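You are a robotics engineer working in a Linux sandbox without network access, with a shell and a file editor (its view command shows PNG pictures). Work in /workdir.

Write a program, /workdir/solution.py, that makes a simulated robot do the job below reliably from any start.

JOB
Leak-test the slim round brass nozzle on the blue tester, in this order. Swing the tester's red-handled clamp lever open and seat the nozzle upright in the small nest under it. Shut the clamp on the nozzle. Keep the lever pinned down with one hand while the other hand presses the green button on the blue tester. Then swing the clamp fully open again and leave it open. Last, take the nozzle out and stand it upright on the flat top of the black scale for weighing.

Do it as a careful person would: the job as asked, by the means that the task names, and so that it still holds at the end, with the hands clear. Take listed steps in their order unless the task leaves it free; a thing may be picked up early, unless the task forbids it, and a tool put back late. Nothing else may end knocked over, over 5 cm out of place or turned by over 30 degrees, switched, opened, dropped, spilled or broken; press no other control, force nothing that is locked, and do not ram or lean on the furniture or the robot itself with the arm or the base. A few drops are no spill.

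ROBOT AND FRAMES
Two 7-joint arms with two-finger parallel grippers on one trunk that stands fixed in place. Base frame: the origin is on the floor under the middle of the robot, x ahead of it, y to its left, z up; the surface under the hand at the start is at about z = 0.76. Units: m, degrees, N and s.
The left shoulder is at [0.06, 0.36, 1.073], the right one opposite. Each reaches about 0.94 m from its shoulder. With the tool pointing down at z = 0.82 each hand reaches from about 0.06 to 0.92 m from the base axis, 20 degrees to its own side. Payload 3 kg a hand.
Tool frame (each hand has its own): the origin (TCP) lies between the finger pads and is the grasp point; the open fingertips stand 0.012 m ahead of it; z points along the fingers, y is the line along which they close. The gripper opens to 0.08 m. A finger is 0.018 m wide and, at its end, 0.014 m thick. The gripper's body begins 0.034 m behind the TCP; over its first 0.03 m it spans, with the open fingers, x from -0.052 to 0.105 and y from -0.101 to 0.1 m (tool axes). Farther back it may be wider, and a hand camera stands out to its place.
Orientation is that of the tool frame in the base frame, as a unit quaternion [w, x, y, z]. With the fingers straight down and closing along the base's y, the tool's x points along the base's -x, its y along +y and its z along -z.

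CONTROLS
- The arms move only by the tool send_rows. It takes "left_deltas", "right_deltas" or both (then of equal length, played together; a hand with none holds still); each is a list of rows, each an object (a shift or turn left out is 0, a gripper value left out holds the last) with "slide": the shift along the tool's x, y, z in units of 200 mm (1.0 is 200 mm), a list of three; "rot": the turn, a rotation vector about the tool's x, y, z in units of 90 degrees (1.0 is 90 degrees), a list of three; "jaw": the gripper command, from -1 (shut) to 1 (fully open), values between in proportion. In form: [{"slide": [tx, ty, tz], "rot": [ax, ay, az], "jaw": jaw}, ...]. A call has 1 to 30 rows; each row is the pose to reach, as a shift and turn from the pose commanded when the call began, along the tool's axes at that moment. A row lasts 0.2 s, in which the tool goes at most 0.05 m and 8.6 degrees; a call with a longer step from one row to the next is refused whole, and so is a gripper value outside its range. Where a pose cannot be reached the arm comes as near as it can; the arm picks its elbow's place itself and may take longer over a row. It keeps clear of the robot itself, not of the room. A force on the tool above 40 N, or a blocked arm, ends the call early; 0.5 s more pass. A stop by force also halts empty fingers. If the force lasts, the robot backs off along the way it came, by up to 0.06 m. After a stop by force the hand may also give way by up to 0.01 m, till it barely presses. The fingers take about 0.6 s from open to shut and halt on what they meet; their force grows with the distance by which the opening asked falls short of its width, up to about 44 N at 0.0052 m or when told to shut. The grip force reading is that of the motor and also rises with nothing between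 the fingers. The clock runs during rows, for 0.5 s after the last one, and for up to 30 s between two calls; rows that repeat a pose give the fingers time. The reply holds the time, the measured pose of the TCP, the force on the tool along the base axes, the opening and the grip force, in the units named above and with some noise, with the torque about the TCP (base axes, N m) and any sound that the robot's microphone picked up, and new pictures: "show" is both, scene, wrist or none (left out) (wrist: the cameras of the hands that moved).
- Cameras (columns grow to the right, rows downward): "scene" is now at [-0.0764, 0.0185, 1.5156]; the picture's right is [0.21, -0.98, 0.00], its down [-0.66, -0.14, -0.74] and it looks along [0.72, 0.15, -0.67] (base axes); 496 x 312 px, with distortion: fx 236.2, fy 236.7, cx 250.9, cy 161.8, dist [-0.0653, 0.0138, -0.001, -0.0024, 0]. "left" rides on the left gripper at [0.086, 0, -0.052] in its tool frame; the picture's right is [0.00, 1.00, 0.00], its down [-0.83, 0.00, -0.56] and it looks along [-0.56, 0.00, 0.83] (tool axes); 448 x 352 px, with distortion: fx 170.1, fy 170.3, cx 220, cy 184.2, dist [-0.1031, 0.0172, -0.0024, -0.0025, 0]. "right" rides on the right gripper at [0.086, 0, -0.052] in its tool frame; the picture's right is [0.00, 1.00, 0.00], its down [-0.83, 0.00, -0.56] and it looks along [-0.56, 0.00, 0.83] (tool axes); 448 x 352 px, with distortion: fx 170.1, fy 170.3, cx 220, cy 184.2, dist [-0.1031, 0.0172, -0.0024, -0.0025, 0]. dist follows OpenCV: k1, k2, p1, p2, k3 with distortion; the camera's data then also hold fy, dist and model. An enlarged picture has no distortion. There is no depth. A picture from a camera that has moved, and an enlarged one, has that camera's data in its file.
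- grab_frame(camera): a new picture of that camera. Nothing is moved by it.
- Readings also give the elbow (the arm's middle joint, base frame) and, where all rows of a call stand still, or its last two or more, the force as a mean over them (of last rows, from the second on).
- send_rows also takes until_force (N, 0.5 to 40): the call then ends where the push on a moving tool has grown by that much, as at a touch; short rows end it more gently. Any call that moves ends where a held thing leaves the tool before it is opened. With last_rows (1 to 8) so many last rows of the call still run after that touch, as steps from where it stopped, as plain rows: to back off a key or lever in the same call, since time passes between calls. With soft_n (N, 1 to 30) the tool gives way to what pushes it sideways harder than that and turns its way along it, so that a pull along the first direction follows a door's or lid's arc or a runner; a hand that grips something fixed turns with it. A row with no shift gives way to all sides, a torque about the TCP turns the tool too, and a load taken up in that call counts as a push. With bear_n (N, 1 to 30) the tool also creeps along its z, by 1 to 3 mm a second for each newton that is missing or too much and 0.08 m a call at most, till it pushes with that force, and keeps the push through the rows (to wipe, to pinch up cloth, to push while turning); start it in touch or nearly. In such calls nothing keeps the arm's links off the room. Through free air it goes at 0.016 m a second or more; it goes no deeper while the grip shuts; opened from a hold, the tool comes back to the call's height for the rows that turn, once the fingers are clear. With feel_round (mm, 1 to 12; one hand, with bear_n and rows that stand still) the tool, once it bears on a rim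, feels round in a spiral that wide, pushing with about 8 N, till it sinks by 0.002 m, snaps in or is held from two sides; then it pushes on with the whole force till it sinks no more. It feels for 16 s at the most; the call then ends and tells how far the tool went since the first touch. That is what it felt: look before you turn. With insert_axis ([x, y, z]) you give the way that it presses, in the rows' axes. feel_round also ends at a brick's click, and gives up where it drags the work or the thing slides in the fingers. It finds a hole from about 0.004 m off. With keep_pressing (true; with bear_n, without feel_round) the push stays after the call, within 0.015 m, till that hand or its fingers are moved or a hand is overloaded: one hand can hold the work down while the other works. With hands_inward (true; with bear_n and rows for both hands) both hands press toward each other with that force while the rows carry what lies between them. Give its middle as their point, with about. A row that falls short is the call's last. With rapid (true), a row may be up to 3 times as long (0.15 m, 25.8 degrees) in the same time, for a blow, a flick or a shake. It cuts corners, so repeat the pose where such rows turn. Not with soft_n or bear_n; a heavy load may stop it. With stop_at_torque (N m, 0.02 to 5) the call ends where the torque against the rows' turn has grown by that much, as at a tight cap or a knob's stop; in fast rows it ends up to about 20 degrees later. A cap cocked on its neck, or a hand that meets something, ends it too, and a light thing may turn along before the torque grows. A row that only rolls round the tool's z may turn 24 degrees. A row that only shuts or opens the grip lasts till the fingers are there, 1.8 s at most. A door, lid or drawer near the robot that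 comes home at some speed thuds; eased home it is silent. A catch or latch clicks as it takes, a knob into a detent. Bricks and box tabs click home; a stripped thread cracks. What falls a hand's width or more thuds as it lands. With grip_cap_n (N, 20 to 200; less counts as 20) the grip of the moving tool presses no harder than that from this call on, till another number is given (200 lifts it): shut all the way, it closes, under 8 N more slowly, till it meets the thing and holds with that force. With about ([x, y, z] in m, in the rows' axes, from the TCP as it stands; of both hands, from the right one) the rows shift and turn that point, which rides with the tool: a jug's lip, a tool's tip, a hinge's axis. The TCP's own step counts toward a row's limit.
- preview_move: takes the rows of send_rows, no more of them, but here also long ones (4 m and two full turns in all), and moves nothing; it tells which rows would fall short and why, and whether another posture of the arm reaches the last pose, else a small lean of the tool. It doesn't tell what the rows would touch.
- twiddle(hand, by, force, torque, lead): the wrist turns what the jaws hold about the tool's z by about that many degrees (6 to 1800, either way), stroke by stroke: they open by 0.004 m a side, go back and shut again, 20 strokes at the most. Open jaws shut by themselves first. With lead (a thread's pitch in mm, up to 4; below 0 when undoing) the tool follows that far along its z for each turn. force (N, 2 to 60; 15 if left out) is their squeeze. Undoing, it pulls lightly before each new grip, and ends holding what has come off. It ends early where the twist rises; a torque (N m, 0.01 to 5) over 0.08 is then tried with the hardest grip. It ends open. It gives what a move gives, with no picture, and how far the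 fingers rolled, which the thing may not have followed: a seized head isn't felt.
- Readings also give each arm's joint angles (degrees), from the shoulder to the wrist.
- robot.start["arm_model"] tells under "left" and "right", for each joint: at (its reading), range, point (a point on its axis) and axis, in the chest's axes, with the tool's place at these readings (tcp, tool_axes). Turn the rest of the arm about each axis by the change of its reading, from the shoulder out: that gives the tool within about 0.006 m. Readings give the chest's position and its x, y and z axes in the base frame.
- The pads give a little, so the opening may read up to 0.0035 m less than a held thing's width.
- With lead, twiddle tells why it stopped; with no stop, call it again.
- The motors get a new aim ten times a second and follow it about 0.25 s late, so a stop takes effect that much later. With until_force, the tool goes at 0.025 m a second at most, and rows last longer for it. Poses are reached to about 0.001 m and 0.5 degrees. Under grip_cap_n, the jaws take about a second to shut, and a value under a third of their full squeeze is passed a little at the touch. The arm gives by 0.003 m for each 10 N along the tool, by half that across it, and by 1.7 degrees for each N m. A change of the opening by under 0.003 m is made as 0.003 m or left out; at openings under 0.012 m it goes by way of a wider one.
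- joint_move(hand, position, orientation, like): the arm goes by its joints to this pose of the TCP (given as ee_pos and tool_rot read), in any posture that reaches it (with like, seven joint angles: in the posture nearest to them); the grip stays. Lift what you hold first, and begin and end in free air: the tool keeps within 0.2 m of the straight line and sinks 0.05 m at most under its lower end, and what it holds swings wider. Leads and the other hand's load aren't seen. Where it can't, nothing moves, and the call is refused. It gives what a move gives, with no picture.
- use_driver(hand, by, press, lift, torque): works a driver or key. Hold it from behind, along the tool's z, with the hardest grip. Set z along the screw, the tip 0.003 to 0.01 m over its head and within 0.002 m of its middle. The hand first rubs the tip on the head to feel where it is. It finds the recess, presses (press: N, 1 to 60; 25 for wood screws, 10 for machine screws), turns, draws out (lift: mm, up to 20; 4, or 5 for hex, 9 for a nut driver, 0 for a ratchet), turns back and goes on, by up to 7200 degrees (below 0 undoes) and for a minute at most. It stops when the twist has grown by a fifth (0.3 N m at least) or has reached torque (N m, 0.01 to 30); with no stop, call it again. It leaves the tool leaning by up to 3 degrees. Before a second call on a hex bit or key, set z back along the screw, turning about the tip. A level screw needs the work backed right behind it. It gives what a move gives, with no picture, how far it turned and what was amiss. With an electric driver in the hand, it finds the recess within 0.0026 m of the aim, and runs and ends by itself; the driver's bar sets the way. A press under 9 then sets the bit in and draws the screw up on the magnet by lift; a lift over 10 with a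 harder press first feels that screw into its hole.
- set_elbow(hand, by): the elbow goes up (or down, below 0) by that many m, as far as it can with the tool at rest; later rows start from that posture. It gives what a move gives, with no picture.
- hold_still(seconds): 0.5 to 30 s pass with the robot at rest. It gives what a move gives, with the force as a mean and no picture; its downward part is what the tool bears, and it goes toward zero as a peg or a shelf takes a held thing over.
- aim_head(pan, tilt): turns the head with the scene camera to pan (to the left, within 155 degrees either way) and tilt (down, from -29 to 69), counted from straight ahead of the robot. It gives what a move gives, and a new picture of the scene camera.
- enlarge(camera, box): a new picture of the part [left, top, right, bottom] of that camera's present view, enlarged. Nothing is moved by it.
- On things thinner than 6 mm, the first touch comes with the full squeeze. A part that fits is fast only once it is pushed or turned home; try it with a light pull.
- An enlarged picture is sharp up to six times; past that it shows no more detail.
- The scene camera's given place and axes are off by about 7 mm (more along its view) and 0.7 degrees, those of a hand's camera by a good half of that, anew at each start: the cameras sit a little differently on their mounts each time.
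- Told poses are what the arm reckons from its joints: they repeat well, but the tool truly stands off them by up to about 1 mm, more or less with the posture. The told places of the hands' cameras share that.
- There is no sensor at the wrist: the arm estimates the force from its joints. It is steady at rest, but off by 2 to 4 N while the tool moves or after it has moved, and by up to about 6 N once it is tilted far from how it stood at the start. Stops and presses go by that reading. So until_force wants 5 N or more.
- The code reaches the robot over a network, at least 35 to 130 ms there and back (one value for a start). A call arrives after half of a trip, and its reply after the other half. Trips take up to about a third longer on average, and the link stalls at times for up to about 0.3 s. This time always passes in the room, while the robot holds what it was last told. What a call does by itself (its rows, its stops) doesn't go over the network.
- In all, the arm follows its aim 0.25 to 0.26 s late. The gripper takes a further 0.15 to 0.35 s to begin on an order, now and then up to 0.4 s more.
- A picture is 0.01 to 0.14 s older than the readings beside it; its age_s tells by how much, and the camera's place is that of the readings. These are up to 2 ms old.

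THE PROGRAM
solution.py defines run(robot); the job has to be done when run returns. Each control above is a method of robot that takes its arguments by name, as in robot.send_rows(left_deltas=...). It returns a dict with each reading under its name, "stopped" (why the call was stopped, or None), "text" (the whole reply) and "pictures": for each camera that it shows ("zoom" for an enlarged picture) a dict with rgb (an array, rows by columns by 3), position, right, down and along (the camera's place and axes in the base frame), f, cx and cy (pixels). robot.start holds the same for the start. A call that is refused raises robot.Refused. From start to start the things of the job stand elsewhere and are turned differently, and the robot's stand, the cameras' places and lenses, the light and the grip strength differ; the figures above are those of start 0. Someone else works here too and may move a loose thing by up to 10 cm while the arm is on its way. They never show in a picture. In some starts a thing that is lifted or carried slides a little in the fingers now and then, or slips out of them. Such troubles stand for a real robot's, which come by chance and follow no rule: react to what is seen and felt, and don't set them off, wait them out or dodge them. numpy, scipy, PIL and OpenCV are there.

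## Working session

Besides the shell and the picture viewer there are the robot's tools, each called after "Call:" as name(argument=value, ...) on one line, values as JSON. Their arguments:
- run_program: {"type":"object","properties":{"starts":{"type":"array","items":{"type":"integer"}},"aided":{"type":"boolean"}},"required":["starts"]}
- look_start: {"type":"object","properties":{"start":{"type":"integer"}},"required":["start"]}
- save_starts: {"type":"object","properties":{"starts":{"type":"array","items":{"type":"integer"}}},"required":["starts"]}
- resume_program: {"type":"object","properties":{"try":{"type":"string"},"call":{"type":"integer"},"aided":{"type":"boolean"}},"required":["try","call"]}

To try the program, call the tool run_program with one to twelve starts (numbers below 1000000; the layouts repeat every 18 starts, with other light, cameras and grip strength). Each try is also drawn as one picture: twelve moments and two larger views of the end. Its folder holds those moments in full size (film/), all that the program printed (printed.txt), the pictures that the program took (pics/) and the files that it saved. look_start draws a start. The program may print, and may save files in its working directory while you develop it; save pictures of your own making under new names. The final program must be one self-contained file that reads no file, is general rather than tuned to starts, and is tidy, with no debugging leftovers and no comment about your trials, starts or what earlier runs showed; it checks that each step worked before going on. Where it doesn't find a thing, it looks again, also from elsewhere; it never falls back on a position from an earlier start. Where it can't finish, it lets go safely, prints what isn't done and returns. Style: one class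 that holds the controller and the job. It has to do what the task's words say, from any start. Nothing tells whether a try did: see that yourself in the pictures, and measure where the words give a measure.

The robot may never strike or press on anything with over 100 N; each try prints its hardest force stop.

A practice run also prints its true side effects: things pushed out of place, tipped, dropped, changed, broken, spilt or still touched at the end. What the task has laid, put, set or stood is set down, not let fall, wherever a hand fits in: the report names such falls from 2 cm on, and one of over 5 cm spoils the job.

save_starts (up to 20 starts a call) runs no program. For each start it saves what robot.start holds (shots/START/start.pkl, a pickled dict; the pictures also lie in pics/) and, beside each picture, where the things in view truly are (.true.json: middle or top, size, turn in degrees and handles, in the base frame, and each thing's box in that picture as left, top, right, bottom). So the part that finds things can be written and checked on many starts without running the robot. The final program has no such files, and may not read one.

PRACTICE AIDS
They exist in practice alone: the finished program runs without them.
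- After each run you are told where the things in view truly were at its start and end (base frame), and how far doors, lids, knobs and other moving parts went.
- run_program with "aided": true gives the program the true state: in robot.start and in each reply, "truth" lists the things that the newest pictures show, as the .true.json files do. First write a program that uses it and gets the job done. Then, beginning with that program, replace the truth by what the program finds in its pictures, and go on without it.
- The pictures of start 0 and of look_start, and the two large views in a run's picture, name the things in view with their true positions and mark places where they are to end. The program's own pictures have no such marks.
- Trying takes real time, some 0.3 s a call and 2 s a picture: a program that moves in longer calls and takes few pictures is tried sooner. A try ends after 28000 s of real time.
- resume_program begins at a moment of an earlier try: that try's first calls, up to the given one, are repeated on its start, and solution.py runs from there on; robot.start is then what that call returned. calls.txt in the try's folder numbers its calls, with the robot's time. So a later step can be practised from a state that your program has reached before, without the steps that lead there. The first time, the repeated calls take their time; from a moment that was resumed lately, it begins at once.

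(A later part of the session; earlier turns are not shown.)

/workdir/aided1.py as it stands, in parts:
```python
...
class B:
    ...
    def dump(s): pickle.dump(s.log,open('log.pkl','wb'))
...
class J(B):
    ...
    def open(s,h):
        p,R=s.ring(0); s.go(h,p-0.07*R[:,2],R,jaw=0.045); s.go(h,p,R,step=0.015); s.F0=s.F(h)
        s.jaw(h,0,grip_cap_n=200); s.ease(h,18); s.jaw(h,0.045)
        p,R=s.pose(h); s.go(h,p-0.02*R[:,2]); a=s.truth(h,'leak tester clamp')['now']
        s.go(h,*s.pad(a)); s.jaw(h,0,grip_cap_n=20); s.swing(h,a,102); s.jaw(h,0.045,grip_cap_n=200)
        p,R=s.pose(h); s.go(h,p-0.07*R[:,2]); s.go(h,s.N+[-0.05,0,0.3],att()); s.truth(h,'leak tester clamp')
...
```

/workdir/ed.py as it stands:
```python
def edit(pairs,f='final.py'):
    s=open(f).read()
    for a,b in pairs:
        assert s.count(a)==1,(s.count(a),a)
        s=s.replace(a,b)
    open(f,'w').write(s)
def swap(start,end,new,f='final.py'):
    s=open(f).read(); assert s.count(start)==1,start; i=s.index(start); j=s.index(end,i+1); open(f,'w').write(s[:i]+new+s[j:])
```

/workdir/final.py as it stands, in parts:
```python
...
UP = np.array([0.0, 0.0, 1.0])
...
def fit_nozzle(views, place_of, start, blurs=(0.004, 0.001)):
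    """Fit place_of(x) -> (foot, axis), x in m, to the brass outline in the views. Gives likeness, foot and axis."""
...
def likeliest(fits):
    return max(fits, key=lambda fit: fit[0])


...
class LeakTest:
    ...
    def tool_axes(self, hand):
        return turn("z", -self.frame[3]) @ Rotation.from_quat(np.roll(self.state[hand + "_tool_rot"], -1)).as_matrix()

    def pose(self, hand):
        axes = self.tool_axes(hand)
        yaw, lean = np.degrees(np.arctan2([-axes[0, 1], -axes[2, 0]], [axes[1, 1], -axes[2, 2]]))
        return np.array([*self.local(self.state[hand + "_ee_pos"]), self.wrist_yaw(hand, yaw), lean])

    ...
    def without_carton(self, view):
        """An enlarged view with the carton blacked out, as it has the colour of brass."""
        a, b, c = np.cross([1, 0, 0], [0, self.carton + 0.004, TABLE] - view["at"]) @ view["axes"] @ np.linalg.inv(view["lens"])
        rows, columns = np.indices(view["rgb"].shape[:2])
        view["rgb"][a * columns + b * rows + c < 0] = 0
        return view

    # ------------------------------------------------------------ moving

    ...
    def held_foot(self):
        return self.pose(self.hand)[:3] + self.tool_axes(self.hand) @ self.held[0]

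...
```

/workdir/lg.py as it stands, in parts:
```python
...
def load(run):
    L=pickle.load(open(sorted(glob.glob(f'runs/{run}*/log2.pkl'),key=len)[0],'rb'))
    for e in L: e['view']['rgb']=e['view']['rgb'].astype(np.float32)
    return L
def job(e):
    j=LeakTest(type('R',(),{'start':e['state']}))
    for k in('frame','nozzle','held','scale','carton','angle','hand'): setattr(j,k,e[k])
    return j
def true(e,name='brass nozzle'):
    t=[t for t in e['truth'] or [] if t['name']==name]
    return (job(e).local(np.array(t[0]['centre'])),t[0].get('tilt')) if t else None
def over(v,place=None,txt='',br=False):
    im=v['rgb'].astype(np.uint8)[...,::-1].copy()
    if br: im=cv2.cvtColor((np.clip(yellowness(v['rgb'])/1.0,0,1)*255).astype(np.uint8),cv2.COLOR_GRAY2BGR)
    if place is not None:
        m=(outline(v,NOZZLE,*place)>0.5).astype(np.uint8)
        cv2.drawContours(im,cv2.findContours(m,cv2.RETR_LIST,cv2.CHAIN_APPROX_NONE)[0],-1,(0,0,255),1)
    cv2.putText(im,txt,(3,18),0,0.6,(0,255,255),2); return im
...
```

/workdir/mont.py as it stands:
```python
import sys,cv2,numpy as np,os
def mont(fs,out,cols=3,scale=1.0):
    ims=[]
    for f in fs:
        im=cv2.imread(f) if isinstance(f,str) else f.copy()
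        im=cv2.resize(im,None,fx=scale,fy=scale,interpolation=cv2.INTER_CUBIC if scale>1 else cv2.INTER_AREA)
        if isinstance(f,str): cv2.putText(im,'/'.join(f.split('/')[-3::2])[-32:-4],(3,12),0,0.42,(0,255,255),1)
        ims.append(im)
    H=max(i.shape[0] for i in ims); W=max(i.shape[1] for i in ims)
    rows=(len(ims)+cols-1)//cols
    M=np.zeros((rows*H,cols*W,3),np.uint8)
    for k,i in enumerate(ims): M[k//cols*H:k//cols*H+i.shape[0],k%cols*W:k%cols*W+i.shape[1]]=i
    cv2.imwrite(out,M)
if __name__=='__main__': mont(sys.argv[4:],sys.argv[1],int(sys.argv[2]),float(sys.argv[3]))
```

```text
truly, parts that move: leak tester clamp turns from 0 (shut) to 100 (open) degrees: -0 at the start, -0 to 100 on the way, 100 at the end; leak test start button slides from 0 (shut) to 5 (open) mm: -0 at the start, -0 to 4.2 on the way, -0 at the end; full carton left flap turns from 0 (shut) to 240 (open) degrees: 258 at the start, 258 to 258 on the way, 258 at the end; parts scale tare button slides from 0 (shut) to 2 (open) mm: -0 at the start, -0 to -0 on the way, -0 at the end; full carton back flap turns from 0 (shut) to 240 (open) degrees: 260 at the start, 260 to 260 on the way, 260 at the end; full carton right flap turns from 0 (shut) to 240 (open) degrees: 258 at the start, 258 to 258 on the way, 258 at the end; left drawer selector turns from -50 (shut) to 50 (open) degrees: 0 at the start, 0 to 0 on the way, 0 at the end; right drawer selector turns from -50 (shut) to 50 (open) degrees: 0 at the start, 0 to 0 on the way, 0 at the end
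The tester shows PASS.
Mishap: the nozzle has slid in the fingers
Done: the nozzle is tested and stands on the scale, and the clamp is open.
t 442.3 calls 269

start 43: the program ran to its end; ended at 426 s after 272 calls; force stops 0; side effects: none; picture: runs/016_start43/film.png
truly, at the start (base frame, m): leak tester clamp middle [0.582, 0.0, 0.868], turned to -0.0 degrees (shut 0.0, open 100.0); brass nozzle middle [0.277, -0.231, 0.785], turned 101.0 degrees; leak tester nest top [0.585, 0.0, 0.795], turned -90.0 degrees; leak test start button middle [0.565, -0.135, 0.808], slid to -0.0 (shut 0.0, open 0.005); parts scale pan top [0.605, 0.23, 0.778], turned -90.0 degrees; full carton back flap middle [0.596, -0.408, 0.84], turned to 260.0 degrees (shut 0.0, open 240.0); full carton left flap middle [0.422, -0.307, 0.844], turned to 258.0 degrees (shut 0.0, open 240.0); index table button middle [0.842, 0.06, 0.848], slid to -0.0 (shut 0.0, open 0.005); brass fitting middle [0.564, -0.34, 0.788], turned -34.0 degrees; brass fitting middle [0.529, -0.34, 0.788], turned -71.0 degrees; full carton right flap middle [0.422, -0.509, 0.844], turned to 258.0 degrees (shut 0.0, open 240.0); brass fitting middle [0.564, -0.374, 0.788], turned -61.0 degrees; brass fitting middle [0.529, -0.374, 0.788], turned -38.0 degrees; brass fitting middle [0.493, -0.34, 0.788], turned -48.0 degrees; brass fitting middle [0.493, -0.374, 0.788], turned -75.0 degrees; brass fitting middle [0.564, -0.408, 0.788], turned -88.0 degrees
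truly, at the end (base frame, m): leak tester clamp middle [0.704, 0.0, 0.968], turned to 100.0 degrees (shut 0.0, open 100.0); brass nozzle middle [0.594, 0.227, 0.803], turned 167.0 degrees; leak tester nest top [0.585, 0.0, 0.795], turned -90.0 degrees; leak test start button middle [0.565, -0.135, 0.808], slid to -0.0 (shut 0.0, open 0.005); parts scale pan top [0.605, 0.23, 0.778], turned -90.0 degrees; full carton left flap middle [0.422, -0.307, 0.844], turned to 258.0 degrees (shut 0.0, open 240.0); full carton back flap middle [0.596, -0.408, 0.84], turned to 260.0 degrees (shut 0.0, open 240.0); full carton right flap middle [0.422, -0.509, 0.844], turned to 258.0 degrees (shut 0.0, open 240.0); full carton middle [0.422, -0.408, 0.822], turned -90.0 degrees; cardboard divider middle [0.422, -0.408, 0.792], turned -90.0 degrees; brass fitting middle [0.493, -0.374, 0.788], turned -75.0 degrees; brass fitting middle [0.493, -0.408, 0.788], turned -42.0 degrees; brass fitting middle [0.457, -0.374, 0.788], turned -52.0 degrees; brass fitting middle [0.457, -0.408, 0.788], turned -79.0 degrees; brass fitting middle [0.529, -0.374, 0.788], turned -38.0 degrees; brass fitting middle [0.529, -0.408, 0.788], turned -65.0 degrees
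truly, parts that move: leak tester clamp turns from 0 (shut) to 100 (open) degrees: -0 at the start, -0 to 100 on the way, 100 at the end; leak test start button slides from 0 (shut) to 5 (open) mm: -0 at the start, -0 to 4.4 on the way, -0 at the end; full carton back flap turns from 0 (shut) to 240 (open) degrees: 260 at the start, 260 to 260 on the way, 260 at the end; full carton left flap turns from 0 (shut) to 240 (open) degrees: 258 at the start, 258 to 258 on the way, 258 at the end; index table button slides from 0 (shut) to 5 (open) mm: -0 at the start, -0 to -0 on the way, -0 at the end; full carton right flap turns from 0 (shut) to 240 (open) degrees: 258 at the start, 258 to 258 on the way, 258 at the end; left drawer selector turns from -50 (shut) to 50 (open) degrees: 0 at the start, 0 to 0 on the way, 0 at the end; right drawer selector turns from -50 (shut) to 50 (open) degrees: 0 at the start, 0 to 0 on the way, 0 at the end
Mishap: the nozzle has slid in the fingers
The tester shows PASS.
Done: the nozzle is tested and stands on the scale, and the clamp is open.
t 425.2 calls 272

start 44: the program ran to its end; ended at 413 s after 267 calls; force stops 0; side effects: none; picture: runs/016_start44/film.png
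truly, at the start (base frame, m): leak tester clamp middle [0.632, 0.0, 0.868], turned to -0.0 degrees (shut 0.0, open 100.0); brass nozzle middle [0.447, -0.157, 0.785], turned -85.0 degrees; leak tester nest top [0.635, 0.0, 0.795], turned -90.0 degrees; leak test start button middle [0.615, -0.135, 0.808], slid to -0.0 (shut 0.0, open 0.005); parts scale pan top [0.554, 0.23, 0.778], turned -90.0 degrees; full carton left flap middle [0.472, -0.307, 0.844], turned to 258.0 degrees (shut 0.0, open 240.0); full carton back flap middle [0.646, -0.408, 0.84], turned to 260.0 degrees (shut 0.0, open 240.0); brass fitting middle [0.579, -0.34, 0.788], turned -71.0 degrees; brass fitting middle [0.614, -0.34, 0.788], turned -34.0 degrees; brass fitting middle [0.543, -0.34, 0.788], turned -48.0 degrees; brass fitting middle [0.507, -0.34, 0.788], turned -85.0 degrees; brass fitting middle [0.579, -0.374, 0.788], turned -38.0 degrees; brass fitting middle [0.614, -0.374, 0.788], turned -61.0 degrees; brass fitting middle [0.543, -0.374, 0.788], turned -75.0 degrees; brass fitting middle [0.472, -0.34, 0.788], turned -62.0 degrees; brass fitting middle [0.507, -0.374, 0.788], turned -52.0 degrees
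truly, at the end (base frame, m): leak tester clamp middle [0.754, 0.0, 0.968], turned to 100.0 degrees (shut 0.0, open 100.0); brass nozzle middle [0.545, 0.224, 0.803], turned -85.0 degrees; leak tester nest top [0.635, 0.0, 0.795], turned -90.0 degrees; leak test start button middle [0.615, -0.135, 0.808], slid to -0.0 (shut 0.0, open 0.005); parts scale pan top [0.554, 0.23, 0.778], turned -90.0 degrees; full carton left flap middle [0.472, -0.307, 0.844], turned to 258.0 degrees (shut 0.0, open 240.0); full carton right flap middle [0.472, -0.509, 0.844], turned to 258.0 degrees (shut 0.0, open 240.0); full carton middle [0.472, -0.408, 0.822], turned -90.0 degrees; full carton back flap middle [0.646, -0.408, 0.84], turned to 260.0 degrees (shut 0.0, open 240.0); cardboard divider middle [0.472, -0.408, 0.792], turned -90.0 degrees; full carton front flap middle [0.298, -0.408, 0.84], turned to 260.0 degrees (shut 0.0, open 240.0); brass fitting middle [0.472, -0.374, 0.788], turned -89.0 degrees; brass fitting middle [0.472, -0.408, 0.788], turned -56.0 degrees; brass fitting middle [0.507, -0.374, 0.788], turned -52.0 degrees; brass fitting middle [0.507, -0.408, 0.788], turned -79.0 degrees; brass fitting middle [0.436, -0.374, 0.788], turned -66.0 degrees
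truly, parts that move: leak tester clamp turns from 0 (shut) to 100 (open) degrees: -0 at the start, -0 to 100 on the way, 100 at the end; leak test start button slides from 0 (shut) to 5 (open) mm: -0 at the start, -0 to 4.3 on the way, -0 at the end; full carton left flap turns from 0 (shut) to 240 (open) degrees: 258 at the start, 258 to 258 on the way, 258 at the end; full carton back flap turns from 0 (shut) to 240 (open) degrees: 260 at the start, 260 to 260 on the way, 260 at the end; full carton right flap turns from 0 (shut) to 240 (open) degrees: 258 at the start, 258 to 258 on the way, 258 at the end; full carton front flap turns from 0 (shut) to 240 (open) degrees: 260 at the start, 260 to 260 on the way, 260 at the end; left drawer selector turns from -50 (shut) to 50 (open) degrees: 0 at the start, 0 to 0 on the way, 0 at the end; right drawer selector turns from -50 (shut) to 50 (open) degrees: 0 at the start, 0 to 0 on the way, 0 at the end
The tester shows PASS.
Mishap: the nozzle has slid in the fingers
Done: the nozzle is tested and stands on the scale, and the clamp is open.
t 411.2 calls 267

start 45: the program ran to its end; ended at 398 s after 243 calls; force stops 0; side effects: none; picture: runs/016_start45/film.png
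truly, at the start (base frame, m): leak tester clamp middle [0.532, -0.1, 0.868], turned to -0.0 degrees (shut 0.0, open 100.0); brass nozzle middle [0.311, -0.283, 0.785], turned -94.0 degrees; leak tester nest top [0.535, -0.1, 0.795], turned -90.0 degrees; leak test start button middle [0.515, -0.235, 0.808], slid to -0.0 (shut 0.0, open 0.005); parts scale pan top [0.553, 0.13, 0.778], turned -90.0 degrees; full carton left flap middle [0.372, -0.407, 0.844], turned to 258.0 degrees (shut 0.0, open 240.0); parts scale tare button middle [0.449, 0.075, 0.779], slid to -0.0 (shut 0.0, open 0.002)
truly, at the end (base frame, m): leak tester clamp middle [0.654, -0.1, 0.968], turned to 100.0 degrees (shut 0.0, open 100.0); brass nozzle middle [0.545, 0.134, 0.803], turned -94.0 degrees; leak tester nest top [0.535, -0.1, 0.795], turned -90.0 degrees; leak test start button middle [0.515, -0.235, 0.808], slid to -0.0 (shut 0.0, open 0.005); parts scale pan top [0.553, 0.13, 0.778], turned -90.0 degrees; full carton left flap middle [0.372, -0.407, 0.844], turned to 258.0 degrees (shut 0.0, open 240.0); full carton back flap middle [0.546, -0.508, 0.84], turned to 260.0 degrees (shut 0.0, open 240.0); brass fitting middle [0.479, -0.44, 0.788], turned -71.0 degrees; brass fitting middle [0.514, -0.44, 0.788], turned -34.0 degrees; brass fitting middle [0.443, -0.44, 0.788], turned -48.0 degrees; brass fitting middle [0.479, -0.474, 0.788], turned -38.0 degrees; brass fitting middle [0.408, -0.44, 0.788], turned -85.0 degrees; brass fitting middle [0.514, -0.474, 0.788], turned -61.0 degrees; brass fitting middle [0.443, -0.474, 0.788], turned -75.0 degrees; brass fitting middle [0.408, -0.474, 0.788], turned -52.0 degrees; full carton middle [0.372, -0.508, 0.822], turned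 -90.0 degrees
truly, parts that move: leak tester clamp turns from 0 (shut) to 100 (open) degrees: -0 at the start, -0 to 100 on the way, 100 at the end; leak test start button slides from 0 (shut) to 5 (open) mm: -0 at the start, -0 to 4.2 on the way, -0 at the end; full carton left flap turns from 0 (shut) to 240 (open) degrees: 258 at the start, 258 to 258 on the way, 258 at the end; parts scale tare button slides from 0 (shut) to 2 (open) mm: -0 at the start, -0 to -0 on the way, -0 at the end; full carton back flap turns from 0 (shut) to 240 (open) degrees: 260 at the start, 260 to 260 on the way, 260 at the end; left drawer selector turns from -50 (shut) to 50 (open) degrees: 0 at the start, 0 to 0 on the way, 0 at the end; right drawer selector turns from -50 (shut) to 50 (open) degrees: 0 at the start, 0 to 0 on the way, 0 at the end; index table button slides from 0 (shut) to 5 (open) mm: -0 at the start, -0 to -0 on the way, -0 at the end
The tester shows PASS.
Done: the nozzle is tested and stands on the scale, and the clamp is open.
t 396.3 calls 243

start 46: the program ran to its end; ended at 406 s after 240 calls; force stops 0; side effects: none; picture: runs/016_start46/film.png
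truly, at the start (base frame, m): leak tester clamp middle [0.582, -0.05, 0.868], turned to -0.0 degrees (shut 0.0, open 100.0); brass nozzle middle [0.305, -0.135, 0.785], turned -82.0 degrees; leak tester nest top [0.585, -0.05, 0.795], turned -90.0 degrees; leak test start button middle [0.565, -0.185, 0.808], slid to -0.0 (shut 0.0, open 0.005); parts scale pan top [0.638, 0.227, 0.778], turned -90.0 degrees; parts scale tare button middle [0.534, 0.172, 0.779], slid to -0.0 (shut 0.0, open 0.002); parts scale middle [0.62, 0.227, 0.769], turned -90.0 degrees; index table button middle [0.842, 0.01, 0.848], slid to -0.0 (shut 0.0, open 0.005); full carton left flap middle [0.422, -0.357, 0.844], turned to 258.0 degrees (shut 0.0, open 240.0); full carton back flap middle [0.596, -0.458, 0.84], turned to 260.0 degrees (shut 0.0, open 240.0)
truly, at the end (base frame, m): leak tester clamp middle [0.704, -0.05, 0.968], turned to 100.0 degrees (shut 0.0, open 100.0); brass nozzle middle [0.629, 0.223, 0.803], turned -80.0 degrees; leak tester nest top [0.585, -0.05, 0.795], turned -90.0 degrees; leak test start button middle [0.565, -0.185, 0.808], slid to -0.0 (shut 0.0, open 0.005); parts scale pan top [0.638, 0.227, 0.778], turned -90.0 degrees; full carton left flap middle [0.422, -0.357, 0.844], turned to 258.0 degrees (shut 0.0, open 240.0); full carton back flap middle [0.596, -0.458, 0.84], turned to 260.0 degrees (shut 0.0, open 240.0); full carton right flap middle [0.422, -0.559, 0.844], turned to 258.0 degrees (shut 0.0, open 240.0); full carton middle [0.422, -0.458, 0.822], turned -90.0 degrees; brass fitting middle [0.493, -0.39, 0.788], turned -48.0 degrees; brass fitting middle [0.457, -0.39, 0.788], turned -85.0 degrees; brass fitting middle [0.493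, -0.424, 0.788], turned -75.0 degrees; brass fitting middle [0.457, -0.424, 0.788], turned -52.0 degrees; brass fitting middle [0.529, -0.39, 0.788], turned -71.0 degrees; brass fitting middle [0.422, -0.39, 0.788], turned -62.0 degrees; brass fitting middle [0.529, -0.424, 0.788], turned -38.0 degrees
truly, parts that move: leak tester clamp turns from 0 (shut) to 100 (open) degrees: -0 at the start, -0 to 100 on the way, 100 at the end; leak test start button slides from 0 (shut) to 5 (open) mm: -0 at the start, -0 to 4.3 on the way, -0 at the end; parts scale tare button slides from 0 (shut) to 2 (open) mm: -0 at the start, -0 to -0 on the way, -0 at the end; index table button slides from 0 (shut) to 5 (open) mm: -0 at the start, -0 to -0 on the way, -0 at the end; full carton left flap turns from 0 (shut) to 240 (open) degrees: 258 at the start, 258 to 258 on the way, 258 at the end; full carton back flap turns from 0 (shut) to 240 (open) degrees: 260 at the start, 260 to 260 on the way, 260 at the end; full carton right flap turns from 0 (shut) to 240 (open) degrees: 258 at the start, 258 to 258 on the way, 258 at the end; left drawer selector turns from -50 (shut) to 50 (open) degrees: 0 at the start, 0 to 0 on the way, 0 at the end
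The tester shows PASS.
Done: the nozzle is tested and stands on the scale, and the clamp is open.
t 404.2 calls 240

start 47: the program ran to its end; ended at 397 s after 240 calls; force stops 0; side effects: none; picture: runs/016_start47/film.png
truly, at the start (base frame, m): leak tester clamp middle [0.532, -0.05, 0.868], turned to -0.0 degrees (shut 0.0, open 100.0); brass nozzle middle [0.302, -0.085, 0.785], turned -21.0 degrees; leak tester nest top [0.535, -0.05, 0.795], turned -90.0 degrees; leak test start button middle [0.515, -0.185, 0.808], slid to -0.0 (shut 0.0, open 0.005); parts scale pan top [0.542, 0.18, 0.778], turned -90.0 degrees; full carton left flap middle [0.372, -0.357, 0.844], turned to 258.0 degrees (shut 0.0, open 240.0); full carton back flap middle [0.546, -0.458, 0.84], turned to 260.0 degrees (shut 0.0, open 240.0); brass fitting middle [0.443, -0.39, 0.788], turned -48.0 degrees; brass fitting middle [0.479, -0.39, 0.788], turned -71.0 degrees; brass fitting middle [0.408, -0.39, 0.788], turned -85.0 degrees; brass fitting middle [0.514, -0.39, 0.788], turned -34.0 degrees; brass fitting middle [0.372, -0.39, 0.788], turned -62.0 degrees; full carton middle [0.372, -0.458, 0.822], turned -90.0 degrees; brass fitting middle [0.443, -0.424, 0.788], turned -75.0 degrees; brass fitting middle [0.479, -0.424, 0.788], turned -38.0 degrees; brass fitting middle [0.408, -0.424, 0.788], turned -52.0 degrees
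truly, at the end (base frame, m): leak tester clamp middle [0.654, -0.05, 0.968], turned to 100.0 degrees (shut 0.0, open 100.0); brass nozzle middle [0.536, 0.184, 0.803], turned -19.0 degrees; leak tester nest top [0.535, -0.05, 0.795], turned -90.0 degrees; leak test start button middle [0.515, -0.185, 0.808], slid to -0.0 (shut 0.0, open 0.005); parts scale pan top [0.542, 0.18, 0.778], turned -90.0 degrees; full carton back flap middle [0.546, -0.458, 0.84], turned to 260.0 degrees (shut 0.0, open 240.0); full carton left flap middle [0.372, -0.357, 0.844], turned to 258.0 degrees (shut 0.0, open 240.0); brass fitting middle [0.479, -0.39, 0.788], turned -71.0 degrees; brass fitting middle [0.479, -0.424, 0.788], turned -38.0 degrees; brass fitting middle [0.514, -0.39, 0.788], turned -34.0 degrees; brass fitting middle [0.443, -0.39, 0.788], turned -48.0 degrees; full carton right flap middle [0.372, -0.559, 0.844], turned to 258.0 degrees (shut 0.0, open 240.0); brass fitting middle [0.514, -0.424, 0.788], turned -61.0 degrees; brass fitting middle [0.443, -0.424, 0.788], turned -75.0 degrees; full carton middle [0.372, -0.458, 0.822], turned -90.0 degrees; brass fitting middle [0.479, -0.458, 0.788], turned -65.0 degrees
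truly, parts that move: leak tester clamp turns from 0 (shut) to 100 (open) degrees: -0 at the start, -0 to 100 on the way, 100 at the end; leak test start button slides from 0 (shut) to 5 (open) mm: -0 at the start, -0 to 4.3 on the way, -0 at the end; full carton left flap turns from 0 (shut) to 240 (open) degrees: 258 at the start, 258 to 258 on the way, 258 at the end; full carton back flap turns from 0 (shut) to 240 (open) degrees: 260 at the start, 260 to 260 on the way, 260 at the end; full carton right flap turns from 0 (shut) to 240 (open) degrees: 258 at the start, 258 to 258 on the way, 258 at the end; right drawer selector turns from -50 (shut) to 50 (open) degrees: 0 at the start, 0 to 0 on the way, 0 at the end; left drawer selector turns from -50 (shut) to 50 (open) degrees: 0 at the start, 0 to 0 on the way, 0 at the end; index table button slides from 0 (shut) to 5 (open) mm: -0 at the start, -0 to -0 on the way, -0 at the end
The tester shows PASS.
Done: the nozzle is tested and stands on the scale, and the clamp is open.
t 395.1 calls 240
```

```bash
cd /workdir; cp final.py final_v1.py; awk '/^>pick/{f=1} f{print} /^>release/{if(f)exit}' runs/016_start41/trace.txt | sed 's/J \[.*\]//' | cut -c1-420 | grep -v '^>carry' | head -80
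```

```text
>pick (left [-0.2387, -0.1518, 0.005, 0.0, 0.0] 0.044) call70
    71 l t 122.9 [-238.4, -151.4, 50.0] [-0.1, 0.1] F [-0.2, 0.7, 1.5] op 0.0449 0.0   
    72 l t 124.3 [-238.4, -152.1, 49.9] [-0.1, 0.1] F [0.1, 1.2, 1.3] op 0.0449 0.1   
    73 l t 127.3 [-238.6, -151.7, 5.8] [-0.1, 0.1] F [-1.5, -0.3, 1.1] op 0.0449 0.2   
    74 l t 128.9 [-238.6, -151.7, 5.8] [0.3, 0.1] F [-1.7, -0.2, 1.4] op 0.0151 23.7   
    pic 24 left
<pick ([0.001, -0.0003, 0.0408] [-0.002, -0.0, -1.0]) foot [-0.2395, -0.152, -0.035] TRUE [('[-0.2385, -0.1526, -0.0097]', 0)]
>put_in_nest () call76
    77 l t 130.9 [-238.9, -151.4, 16.1] [0.3, 0.1] F [-0.6, -0.4, 0.0] op 0.0151 23.8   
    pic 26 left
<check_hold ([0.001, -0.0002, 0.0414] [-0.002, -0.0, -1.0]) foot [-0.2398, -0.1516, -0.0253] TRUE [('[-0.2385, -0.1516, 0.0003]', 0)]
    80 l t 141.0 [-86.8, -55.9, 52.2] [0.3, -0.0] F [-1.3, 1.1, 0.4] op 0.0151 24.1   
    pic 28 left
<check_hold ([-0.0031, -0.0002, 0.0433] [-0.002, -0.0, -1.0]) foot [-0.0837, -0.0561, 0.0089] TRUE [('[-0.0866, -0.0564, 0.0363]', 0)]
    83 l t 145.2 [-43.0, -28.1, 66.3] [-0.3, -0.0] F [-1.4, 1.0, 0.5] op 0.0151 24.1   
    pic 30 left
<check_hold ([-0.0031, -0.0002, 0.0428] [-0.002, -0.0, -1.0]) foot [-0.0399, -0.0283, 0.0235] TRUE [('[-0.0427, -0.0293, 0.0513]', 0)]
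    86 l t 149.0 [1.6, 0.8, 65.8] [-0.3, -0.0] F [-0.8, 0.1, 0.9] op 0.0151 23.9   
    pic 32 left
<check_hold ([-0.0031, -0.0003, 0.0432] [-0.002, -0.0, -1.0]) foot [0.0047, 0.0004, 0.0226] TRUE [('[0.0023, -0.0002, 0.0503]', 0)]
    pic 34 left
<check_hold ([-0.0031, -0.0004, 0.0432] [-0.002, -0.0, -1.0]) foot [0.0047, 0.0004, 0.0226] TRUE [('[0.0023, -0.0002, 0.0503]', 0)]
<hole [-0.0005, -0.0003, 0.0]
    91 l t 151.7 [-3.5, 0.3, 66.3] [0.3, -0.0] F [-1.0, 0.2, 0.1] op 0.0151 24.0   
    pic 36 left
<check_hold ([-0.0031, -0.0005, 0.0433] [-0.002, -0.0, -1.0]) foot [-0.0004, -0.0002, 0.023] TRUE [('[-0.0027, -0.0002, 0.0513]', 0)]
<hole [-0.0006, -0.0005, 0.0]
    94 l t 153.7 [-3.9, -0.8, 65.9] [-0.1, 0.3] F [-0.7, -0.1, 0.7] op 0.0151 23.6   
>lower () call94
    95 l t 156.3 [-3.9, -0.5, 52.7] [-0.1, 0.3] F [-0.9, 0.8, 0.3] op 0.0151 24.0  stopped in row 10 (left hand): the force on the tool changed by as much as was asked; the commanded pose now lies on the row's line, as far along as the tool got 
<lower 0.009451
    FEEL 0.08
right_grasp_force: 0.1
right_joint angles: [-0.5, -24.8, -3.0, 132.3, -1.5, 72.6, -2.7]
right_elbow: [0.0019, -0.364, 1.394]
left joints allow a turn about the tool's z of: [290.0, -110.0]
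the left tool went since the first touch: [0.0036, -0.0015, -0.0031]
chest position: [0.0, -0.0001, 1.0729]
chest axes: [[1.0, 0.0, 0.0001], [0.0, 1.0, 0.0], [-0.0001, 0.0, 1.0]]
head pan, tilt: [0.1, 51.9]
    96 l t 173.3 [0.1, -2.2, 49.7] [-0.0, 0.5] F [2.0, 0.4, 7.2] op 0.0148 24.1   
!put_in_nest RuntimeError("the nozzle didn't go into the nest")
!seat_nozzle RuntimeError("the nozzle didn't go into the nest")
>let_go () call96
    97 l t 175.2 [-2.5, -1.6, 61.8] [-0.0, 0.2] F [-0.5, 1.7, 0.3] op 0.0148 23.9   
    98 l t 178.6 [0.1, -46.0, 54.5] [-0.0, 0.7] F [-0.7, 1.3, 0.5] op 0.0148 23.8   
>lower () call98
    99 l t 181.4 [0.6, -47.0, 39.6] [-0.0, 0.7] F [0.3, 0.6, 0.9] op 0.0148 24.0  stopped in row 11 (left hand): the force on the tool changed by as much as was asked; the commanded pose now lies on the row's line, as far along as the tool got 
<lower -0.00363
>release () call99
```

```bash
cd /workdir && for s in 42 43 44; do echo == $s; grep -B6 -A14 '^!check_hold' runs/016_start$s/trace.txt | sed 's/J \[.*\]//' | cut -c1-170; done
```

```text
== 42
<check_hold ([-0.0006, 0.0006, 0.0406] [0.0, -0.004, -1.0]) foot [0.0009, -0.0006, 0.0229] TRUE [('[-0.0003, -0.0003, 0.0483]', 0)]
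    207 r t 358.8 [-16.1, 47.3, 51.9] [0.3, 0.0] F [1.9, 0.1, 2.0] op 0.0149 37.2   
    pic 61 right
<check_hold ([-0.0006, 0.0006, 0.0407] [0.0, -0.004, -1.0]) foot [-0.0155, 0.048, 0.0112] TRUE [('[-0.0164, 0.0487, 0.0373]', 0)]
    210 r t 363.0 [-34.0, 95.1, 38.6] [-0.2, -0.0] F [-2.0, 0.2, 1.3] op 0.0145 37.2   
    pic 63 right
!check_hold RuntimeError('the nozzle has slid in the fingers')
!carry RuntimeError('the nozzle has slid in the fingers')
!put_on RuntimeError('the nozzle has slid in the fingers')
!weigh_nozzle RuntimeError('the nozzle has slid in the fingers')
>let_go () call212
>carry ([-0.034, 0.1231, 0.0386, -0.2047, -0.0007]) call212
    213 r t 365.3 [-34.1, 95.0, 49.9] [-0.2, 0.0] F [-0.6, 0.5, 1.1] op 0.0145 37.0   
    214 r t 367.9 [-34.4, 119.1, 33.8] [-0.2, -0.0] F [-0.1, -0.7, -0.2] op 0.0145 36.9   
    215 r t 369.4 [-34.4, 123.1, 28.0] [-0.3, 0.0] F [0.9, 0.6, 1.0] op 0.0145 37.6   
>lower () call215
    216 r t 371.5 [-33.8, 123.2, 17.0] [-0.3, -0.0] F [0.2, -1.7, 1.6] op 0.0145 36.4  stopped in row 7 (right hand): the force on the tool changed by as much as was aske
<lower -0.03529
>release () call216
    217 r t 373.3 [-33.8, 123.2, 17.1] [-0.3, -0.0] F [0.0, -1.8, 1.5] op 0.0395 0.1   
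    218 r t 375.3 [-34.2, 122.7, 62.0] [-0.3, 0.0] F [-0.3, 0.4, 2.8] op 0.0395 0.0   
== 43
    77 l t 129.2 [-307.6, -234.7, 16.1] [-90.1, 0.1] F [-1.1, 0.2, -3.1] op 0.0148 44.8   
    pic 26 left
<check_hold ([-0.0001, 0.001, 0.0397] [-0.0014, 0.0014, -1.0]) foot [-0.3066, -0.2348, -0.0236] TRUE [('[-0.3071, -0.2311, 0.0002]', 0)]
    80 l t 136.6 [-184.7, -141.4, 14.9] [-54.2, 0.2] F [-2.0, -0.9, -3.2] op 0.0148 45.0   
    81 l t 143.6 [-86.8, -66.1, 51.4] [-25.1, -0.3] F [-0.8, 0.4, -3.6] op 0.0144 44.4   
    pic 28 left
!check_hold RuntimeError('the nozzle has slid in the fingers')
!carry RuntimeError('the nozzle has slid in the fingers')
!put_in_nest RuntimeError('the nozzle has slid in the fingers')
!seat_nozzle RuntimeError('the nozzle has slid in the fingers')
>let_go () call83
>carry ([-0.0908, -0.0661, 0.0514, -25.1257, -0.2986]) call83
    84 l t 145.9 [-86.9, -65.8, 66.8] [-25.1, -0.1] F [0.8, 1.2, -1.7] op 0.0144 45.4   
    85 l t 147.3 [-88.9, -66.2, 67.5] [-25.1, -0.3] F [0.8, 1.1, -1.1] op 0.0144 45.0   
    86 l t 149.1 [-91.2, -66.3, 54.7] [-25.1, -0.1] F [-1.3, 1.0, -0.8] op 0.0144 45.2   
>lower () call86
    87 l t 153.8 [-90.5, -66.8, 19.9] [-25.1, -0.1] F [-1.6, -0.9, -0.8] op 0.0144 45.0  stopped in row 21 (left hand): the force on the tool changed by as much as was as
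<lower -0.03634
>release () call87
    88 l t 155.0 [-90.5, -66.8, 19.9] [-25.0, -0.1] F [-1.5, -0.8, -0.9] op 0.0391 0.0   
    89 l t 157.0 [-90.7, -66.7, 64.5] [-25.0, -0.3] F [1.2, -1.7, -3.9] op 0.0391 0.1   
== 44
>carry ([-0.0855, 0.2246, 0.0232, 0.0, 0.0] True) call201
    202 l t 337.9 [0.7, 1.9, 63.2] [0.4, -0.0] F [0.0, -1.1, -2.7] op 0.0152 26.9   
    pic 60 left
<check_hold ([0.0015, 0.0003, 0.0402] [0.0, 0.0, -1.0]) foot [-0.0008, 0.0022, 0.023] TRUE [('[-0.001, 0.002, 0.047]', 0)]
    205 l t 341.4 [-15.9, 44.1, 63.0] [-0.2, -0.1] F [-0.7, -3.9, -2.4] op 0.0152 26.7   
    pic 62 left
!check_hold RuntimeError('the nozzle has slid in the fingers')
!carry RuntimeError('the nozzle has slid in the fingers')
!put_on RuntimeError('the nozzle has slid in the fingers')
!weigh_nozzle RuntimeError('the nozzle has slid in the fingers')
>let_go () call207
>carry ([-0.0159, 0.0481, 0.063, -0.1743, -0.1148]) call207
    208 l t 343.4 [-15.6, 43.7, 65.7] [-0.2, -0.1] F [-0.6, -3.8, -2.4] op 0.0152 27.3   
    209 l t 345.1 [-15.5, 48.7, 53.6] [-0.2, -0.1] F [1.5, -3.5, 0.1] op 0.0152 27.1   
>lower () call209
    210 l t 347.7 [-15.5, 48.2, 40.2] [-0.2, -0.1] F [1.5, -2.0, 0.1] op 0.0152 27.0  stopped in row 10 (left hand): the force on the tool changed by as much as was asked
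<lower -0.002394
>release () call210
    211 l t 349.0 [-15.5, 48.3, 40.2] [-0.2, -0.1] F [0.8, -2.1, 0.3] op 0.04 0.0   
    212 l t 351.0 [-15.6, 48.5, 85.2] [-0.2, -0.1] F [-0.3, -2.8, 0.3] op 0.04 0.0   
    213 l t 352.0 [-15.6, 48.5, 85.1] [-0.2, -0.1] F [-0.2, -2.8, 0.3] op 0.04 0.1   
```

```bash
cd /workdir && cat > t_hold.py <<'E'
from lg import *
from multiprocessing import Pool
def one(a):
    r,i,e=a; j=job(e); v=e['view']; j.look=lambda c:None; j.zoom=lambda *a:v
    tcp,axes=j.pose(j.hand)[:3],j.tool_axes(j.hand); before,axis=j.held_foot(),axes@j.held[1]
    def place_of(x):
        down,across,ahead=np.pad(x,(0,3-len(x))); return before-down*UP+axes@[ahead,across,0],axis
    sunk=likeliest(fit_nozzle([v],place_of,[d,0]) for d in (0,0.01))
    dr=likeliest(fit_nozzle([v],place_of,[0.011,0,a]) for a in (-0.008,0.008))
    t=true(e); f=lambda p:((p-tcp)@axes*1000).round(1)
    return r[9:],i,e['state'][j.hand+'_opening'],f(before),f(t[0]-0.025*axis) if t else None,t and t[1],round(sunk[0],2),f(sunk[1]),round(dr[0],2),f(dr[1])
if __name__=='__main__':
    A=[]
    for d in sorted(sum([glob.glob(f'runs/{a}*/log2.pkl') for a in sys.argv[1:]],[])):
        r=d.split('/')[1]; A+=[(r,i,e) for i,e in enumerate(load(r)) if e['tag']=='check_hold' and e['zoom']]
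    cv2.setNumThreads(1); R=Pool().map(one,A); pickle.dump(R,open('hold.pkl','wb'))
    print(len(R))
    for r in R:
        if r[4] is None or np.abs(r[7]-r[4]).max()>2.5 or r[8]>r[6]+0.02 or r[6]<0.75 or np.abs(r[3]-r[4]).max()>4: print(*r)
E
time OMP_NUM_THREADS=1 python t_hold.py 016; python - <<'E'
from lg import *
ims=[]
for r,ii in (('016_start41',(26,28,30)),('016_start44',(60,62)),('016_start43',(28,))):
    L=load(r)
    for i in ii: ims.append((L[i]['view'],r[9:]+':'+str(i)))
mont([cv2.resize(over(v,None,t),(230,230)) for v,t in ims]+[cv2.resize(over(v,None,t,True),(230,230)) for v,t in ims],'pics/a.png',6,1.0)
E
```

```text
146
37 32 0.0152 [ 0.3  0.3 40.7] [ 2.9  0.3 40.5] 0 0.86 [ 0.3  0.3 40.9] 0.86 [ 1.6  0.3 40.3]
37 34 0.0152 [ 0.3  0.3 40.9] [ 2.9  0.3 39.5] 0 0.86 [ 0.3  0.3 40.8] 0.87 [ 1.6  0.4 40.2]
40 61 0.015 [ 0.2  1.4 40.1] [-1.6  0.8 39.1] 0 0.88 [ 0.2  1.2 41. ] 0.92 [-3.5  1.4 42.5]
40 63 0.015 [ 0.2  1.2 41. ] [-1.7  1.1 38.6] 0 0.88 [ 0.2  1.3 40.2] 0.91 [-3.1  1.4 41.7]
40 65 0.015 [ 0.2  1.3 40.2] [-1.3  0.6 38.9] 0 0.9 [ 0.2  1.3 40.5] 0.93 [-3.1  1.4 41.9]
40 67 0.015 [ 0.2  1.3 40.5] [-2.1  1.  39.2] 0 0.9 [ 0.2  1.3 40.1] 0.93 [-3.1  1.5 41.6]
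41 28 0.0151 [ 1.  -0.2 41.4] [-0.1 -0.5 40.9] 0 0.9 [ 1.  -0.2 41.7] 0.95 [-3.1 -0.2 43.3]
41 30 0.0151 [-3.1 -0.2 43.3] [-0.3 -1.2 40. ] 0 0.94 [-3.1 -0.2 42.8] 0.94 [-2.6 -0.3 42.4]
41 32 0.0151 [-3.1 -0.2 42.8] [-0.7 -1.  40.5] 0 0.93 [-3.1 -0.3 43.2] 0.93 [-2.4 -0.3 42.8]
41 34 0.0151 [-3.1 -0.3 43.2] [-0.7 -1.  40.5] 0 0.93 [-3.1 -0.4 43.2] 0.93 [-1.8 -0.4 42.5]
41 36 0.0151 [-3.1 -0.4 43.2] [-0.7 -0.5 40. ] 0 0.93 [-3.1 -0.5 43.3] 0.92 [-2.2 -0.5 43. ]
41 48 0.0148 [-0.1  1.8 39.6] [-0.2 -0.5 39.1] 0 0.91 [-0.1  2.1 39.6] 0.92 [-2.6  2.1 41. ]
42 28 0.0149 [ 0.3 -0.8 40.6] [ 0.4  0.4 39.2] 0 0.92 [ 0.3 -0.6 40.2] 0.95 [-2.5 -0.6 41.3]
42 30 0.0149 [ 0.3 -0.6 40.2] [ 0.   0.7 39.6] 0 0.88 [ 0.3 -0.4 40.2] 0.91 [-2.3 -0.4 41.5]
42 63 0.0145 [-0.6  0.6 40.7] [ 0.5  0.5 51.3] 1 0.92 [-0.6  0.4 52.3] 0.94 [-3.2  0.4 53.8]
43 26 0.0148 [-0.1  1.2 40.5] [ 3.7  0.4 40.9] 0 0.89 [-0.1  1.  39.7] 0.9 [ 2.   1.1 37.8]
43 28 0.0144 [-0.1  1.  39.7] [ 4.9 -0.1 56.2] 0 0.93 [-0.2  0.8 56.2] 0.95 [ 3.3  1.  53.9]
43 75 0.0148 [-1.8  1.1 40.3] [ 2.3  0.3 41.3] 0 0.88 [-1.8  1.2 40.3] 0.89 [ 1.2  1.5 38.6]
43 77 0.0144 [-1.8  1.2 40.3] [ 1.8  0.4 41.4] 0 0.94 [-1.8  1.1 40.5] 0.96 [ 0.5  1.2 39.2]
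43 79 0.0144 [-1.8  1.1 40.5] [ 1.6 -0.4 41.5] 0 0.94 [-1.8  1.4 40.1] 0.95 [ 0.1  1.5 39.1]
43 81 0.0144 [-1.8  1.4 40.1] [ 1.7 -0.2 41.5] 0 0.94 [-1.8  1.2 40.5] 0.96 [ 0.6  1.4 39.2]
43 83 0.0144 [-1.8  1.2 40.5] [ 2.3  0.2 41.6] 0 0.94 [-1.8  1.3 40.3] 0.96 [ 0.7  1.5 38.9]
43 85 0.0144 [-1.8  1.3 40.3] [ 2.2 -0.2 41.6] 0 0.92 [-1.8  1.4 40.2] 0.96 [ 1.9  1.6 38.3]
44 29 0.0152 [-0.1 -0.2 40.6] [ 0.5 -0.8 41. ] 0 0.92 [-0.1 -0.1 40.8] 0.95 [-3.  -0.2 42.2]
44 31 0.0152 [-0.1 -0.1 40.8] [ 0.6 -0.5 40.9] 0 0.91 [-0.1  0.3 41. ] 0.94 [-3.3  0.2 42.7]
44 60 0.0152 [ 1.5  0.4 40.2] [ 1.7  0.1 41.2] 0 0.84 [ 1.5  0.3 40.2] 0.88 [-2.1  0.2 42.2]
44 62 0.0152 [ 1.5  0.3 40.2] [ 1.2 -0.1 41. ] 0 0.89 [ 1.5  0.2 40.3] 0.95 [-3.1  0.2 42.5]
47 59 0.0149 [ 2.3  0.5 39.8] [-0.5 -0.  39.8] 0 0.84 [ 2.3  0.1 40. ] 0.88 [-1.9  0.4 41.5]
real	0m25.666s
user	0m47.263s
sys	0m0.907s
```

View /workdir/pics/a.png

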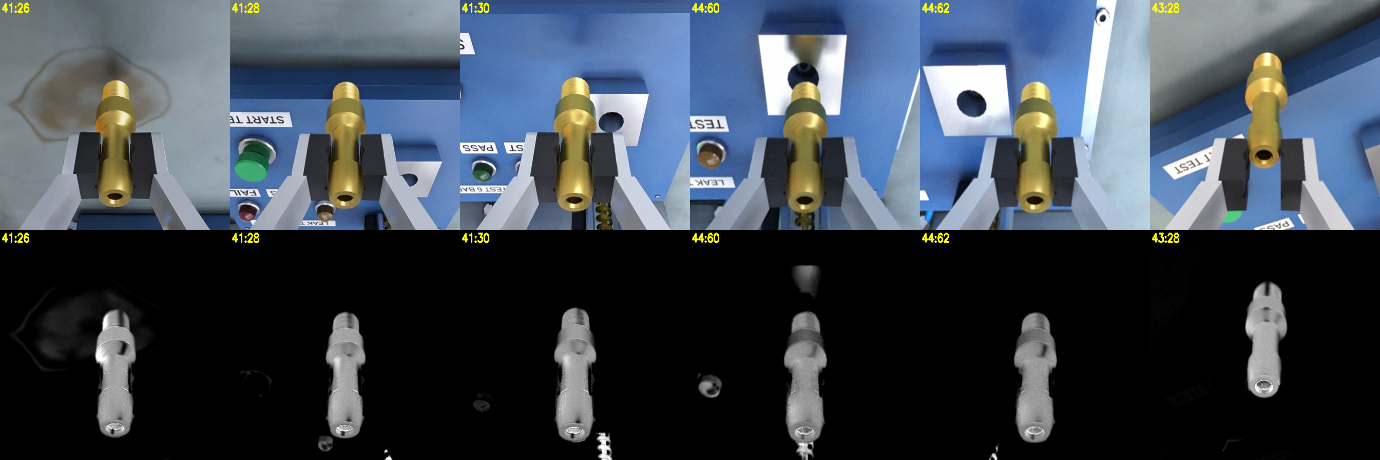

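```bash
cd /workdir && python - <<'E'
from ed import *
swap('''
        def place_of(x):
            down, across, ahead''','''        return view

    def standing_pose''','''        likeness, foot, _ = likeliest(
            fit_nozzle([view], lambda x: (before - x[0] * UP + x[1] * axes[:, 1], axis), [down, 0])
            for down in (0, 0.01))
        if likeness > 0.6:
            self.held = (foot - tcp) @ axes, self.held[1]
        if likeness <= 0.6 or np.linalg.norm(foot - before) > 0.0035:
            raise RuntimeError("the nozzle has slid in the fingers")
''')
E
for d in runs/016* runs/013*; do echo "$d $(grep '^<survey' $d/trace.txt | cut -c9-50) FEEL $(grep -c FEEL $d/trace.txt)"; grep -B1 '^<hole' $d/trace.txt | tail -2 | tr '\n' ' ' | sed 's/.*foot//' ; echo; done
```

```text
runs/016_start36 [0.5849, -0.0498, 0.7955, -0.1954] ([0.001 FEEL 0
 [-0.0002, 0.0, 0.0238] TRUE [('[0.0001, -0.0002, 0.0485]', 0)] <hole [-0.0001, 0.0005, 0.0] 
runs/016_start37 [0.5351, -0.0006, 0.7952, 0.1167] ([-0.003 FEEL 0
 [-0.0008, 0.0006, 0.0234] TRUE [('[-0.0031, 0.0006, 0.0488]', 0)] <hole [0.0001, 0.0008, 0.0] 
runs/016_start38 [0.6345, 0.0001, 0.7957, 0.0234] ([0.0011, FEEL 0
 [0.0014, 0.001, 0.0227] TRUE [('[0.0005, -0.0001, 0.0473]', 0)] <hole [0.0009, 0.0008, 0.0] 
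runs/016_start39 [0.585, -0.0992, 0.796, 0.0384] ([-0.0016, FEEL 0
 [0.0005, -0.0003, 0.0225] TRUE [('[-0.001, -0.0008, 0.047]', 1)] <hole [0.001, 0.0001, 0.0] 
runs/016_start40 [0.6338, -0.1001, 0.794, 0.0831] ([0.001,  FEEL 0
 [0.0002, 0.0008, 0.0237] TRUE [('[0.0012, 0.0001, 0.05]', 0)] <hole [0.0003, 0.0006, 0.0] 
runs/016_start41 [0.5347, -0.0488, 0.7947, -0.0911] ([0.000 FEEL 1
 [-0.0002, -0.0002, 0.0236] TRUE [('[0.0003, -0.0022, 0.0483]', 0)] <hole [0.0004, 0.0004, 0.0] 
runs/016_start42 [0.5853, -0.1007, 0.7947, -0.1391] ([-0.00 FEEL 0
 [-0.0004, 0.0, 0.0237] TRUE [('[-0.0003, 0.0007, 0.0493]', 0)] <hole [-0.0006, 0.0001, 0.0] 
runs/016_start43 [0.5854, -0.0002, 0.7958, -0.057] ([-0.000 FEEL 0
 [-0.0, 0.0012, 0.0234] TRUE [('[-0.0024, 0.0002, 0.0472]', 0)] <hole [0.0009, 0.0014, 0.0] 
runs/016_start44 [0.636, -0.0, 0.796, -0.055] ([0.002, 0.00 FEEL 0
 [-0.0006, 0.0009, 0.0237] TRUE [('[-0.002, 0.001, 0.048]', 0)] <hole [0.0003, 0.0005, 0.0] 
runs/016_start45 [0.5355, -0.1004, 0.7957, 0.2089] ([0.0009 FEEL 0
 [0.0014, 0.0, 0.0226] TRUE [('[-0.0005, 0.0004, 0.0463]', 0)] <hole [0.0012, 0.0007, 0.0] 
runs/016_start46 [0.5838, -0.0499, 0.7944, 0.1127] ([0.0023 FEEL 0
 [0.0003, 0.0004, 0.0231] TRUE [('[0.0002, -0.0001, 0.0486]', 0)] <hole [0.0003, 0.0004, 0.0] 
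runs/016_start47 [0.534, -0.0503, 0.7944, 0.1628] ([-0.0014 FEEL 0
 [0.0005, 0.0007, 0.0237] TRUE [('[-0.0, 0.0003, 0.0486]', 1)] <hole [0.0011, 0.0008, 0.0] 
runs/013_start21 [0.585, -0.0999, 0.7961, -0.0853] ([-0.002 FEEL 0
 [0.0001, 0.0001, 0.0232] TRUE [('[-0.001, -0.0011, 0.0469]', 0)] <hole [0.0002, 0.0007, 0.0] 
runs/013_start22 [0.6353, -0.1002, 0.7952, -0.0073] ([0.001 FEEL 0
 [0.0009, -0.0007, 0.0227] TRUE [('[-0.0003, -0.0008, 0.0478]', 0)] <hole [0.001, -0.0, 0.0] 
runs/013_start24 [0.5843, -0.1007, 0.7951, 0.0892] ([0.0011 FEEL 0
 [0.0012, -0.0001, 0.0228] TRUE [('[0.0007, -0.0003, 0.0479]', 0)] <hole [0.001, 0.0005, 0.0] 
runs/013_start26 [0.634, 0.0013, 0.7946, 0.2024] ([-0.0025, FEEL 0
 [0.001, -0.0005, 0.0231] TRUE [('[0.001, -0.0023, 0.0494]', 0)] <hole [0.0007, 0.0001, 0.0] 
runs/013_start28 [0.5854, -0.0504, 0.7952, -0.0855] ([-0.00 FEEL 0
 [0.0005, -0.0, 0.0224] TRUE [('[-0.0004, -0.0006, 0.0478]', 0)] <hole [0.0001, 0.0007, 0.0] 
runs/013_start35 [0.6344, -0.101, 0.7945, 0.0502] ([0.0028, FEEL 0
 [-0.0002, -0.0002, 0.0229] TRUE [('[-0.0004, 0.001, 0.0485]', 0)] <hole [0.0, 0.0003, 0.0] 
```

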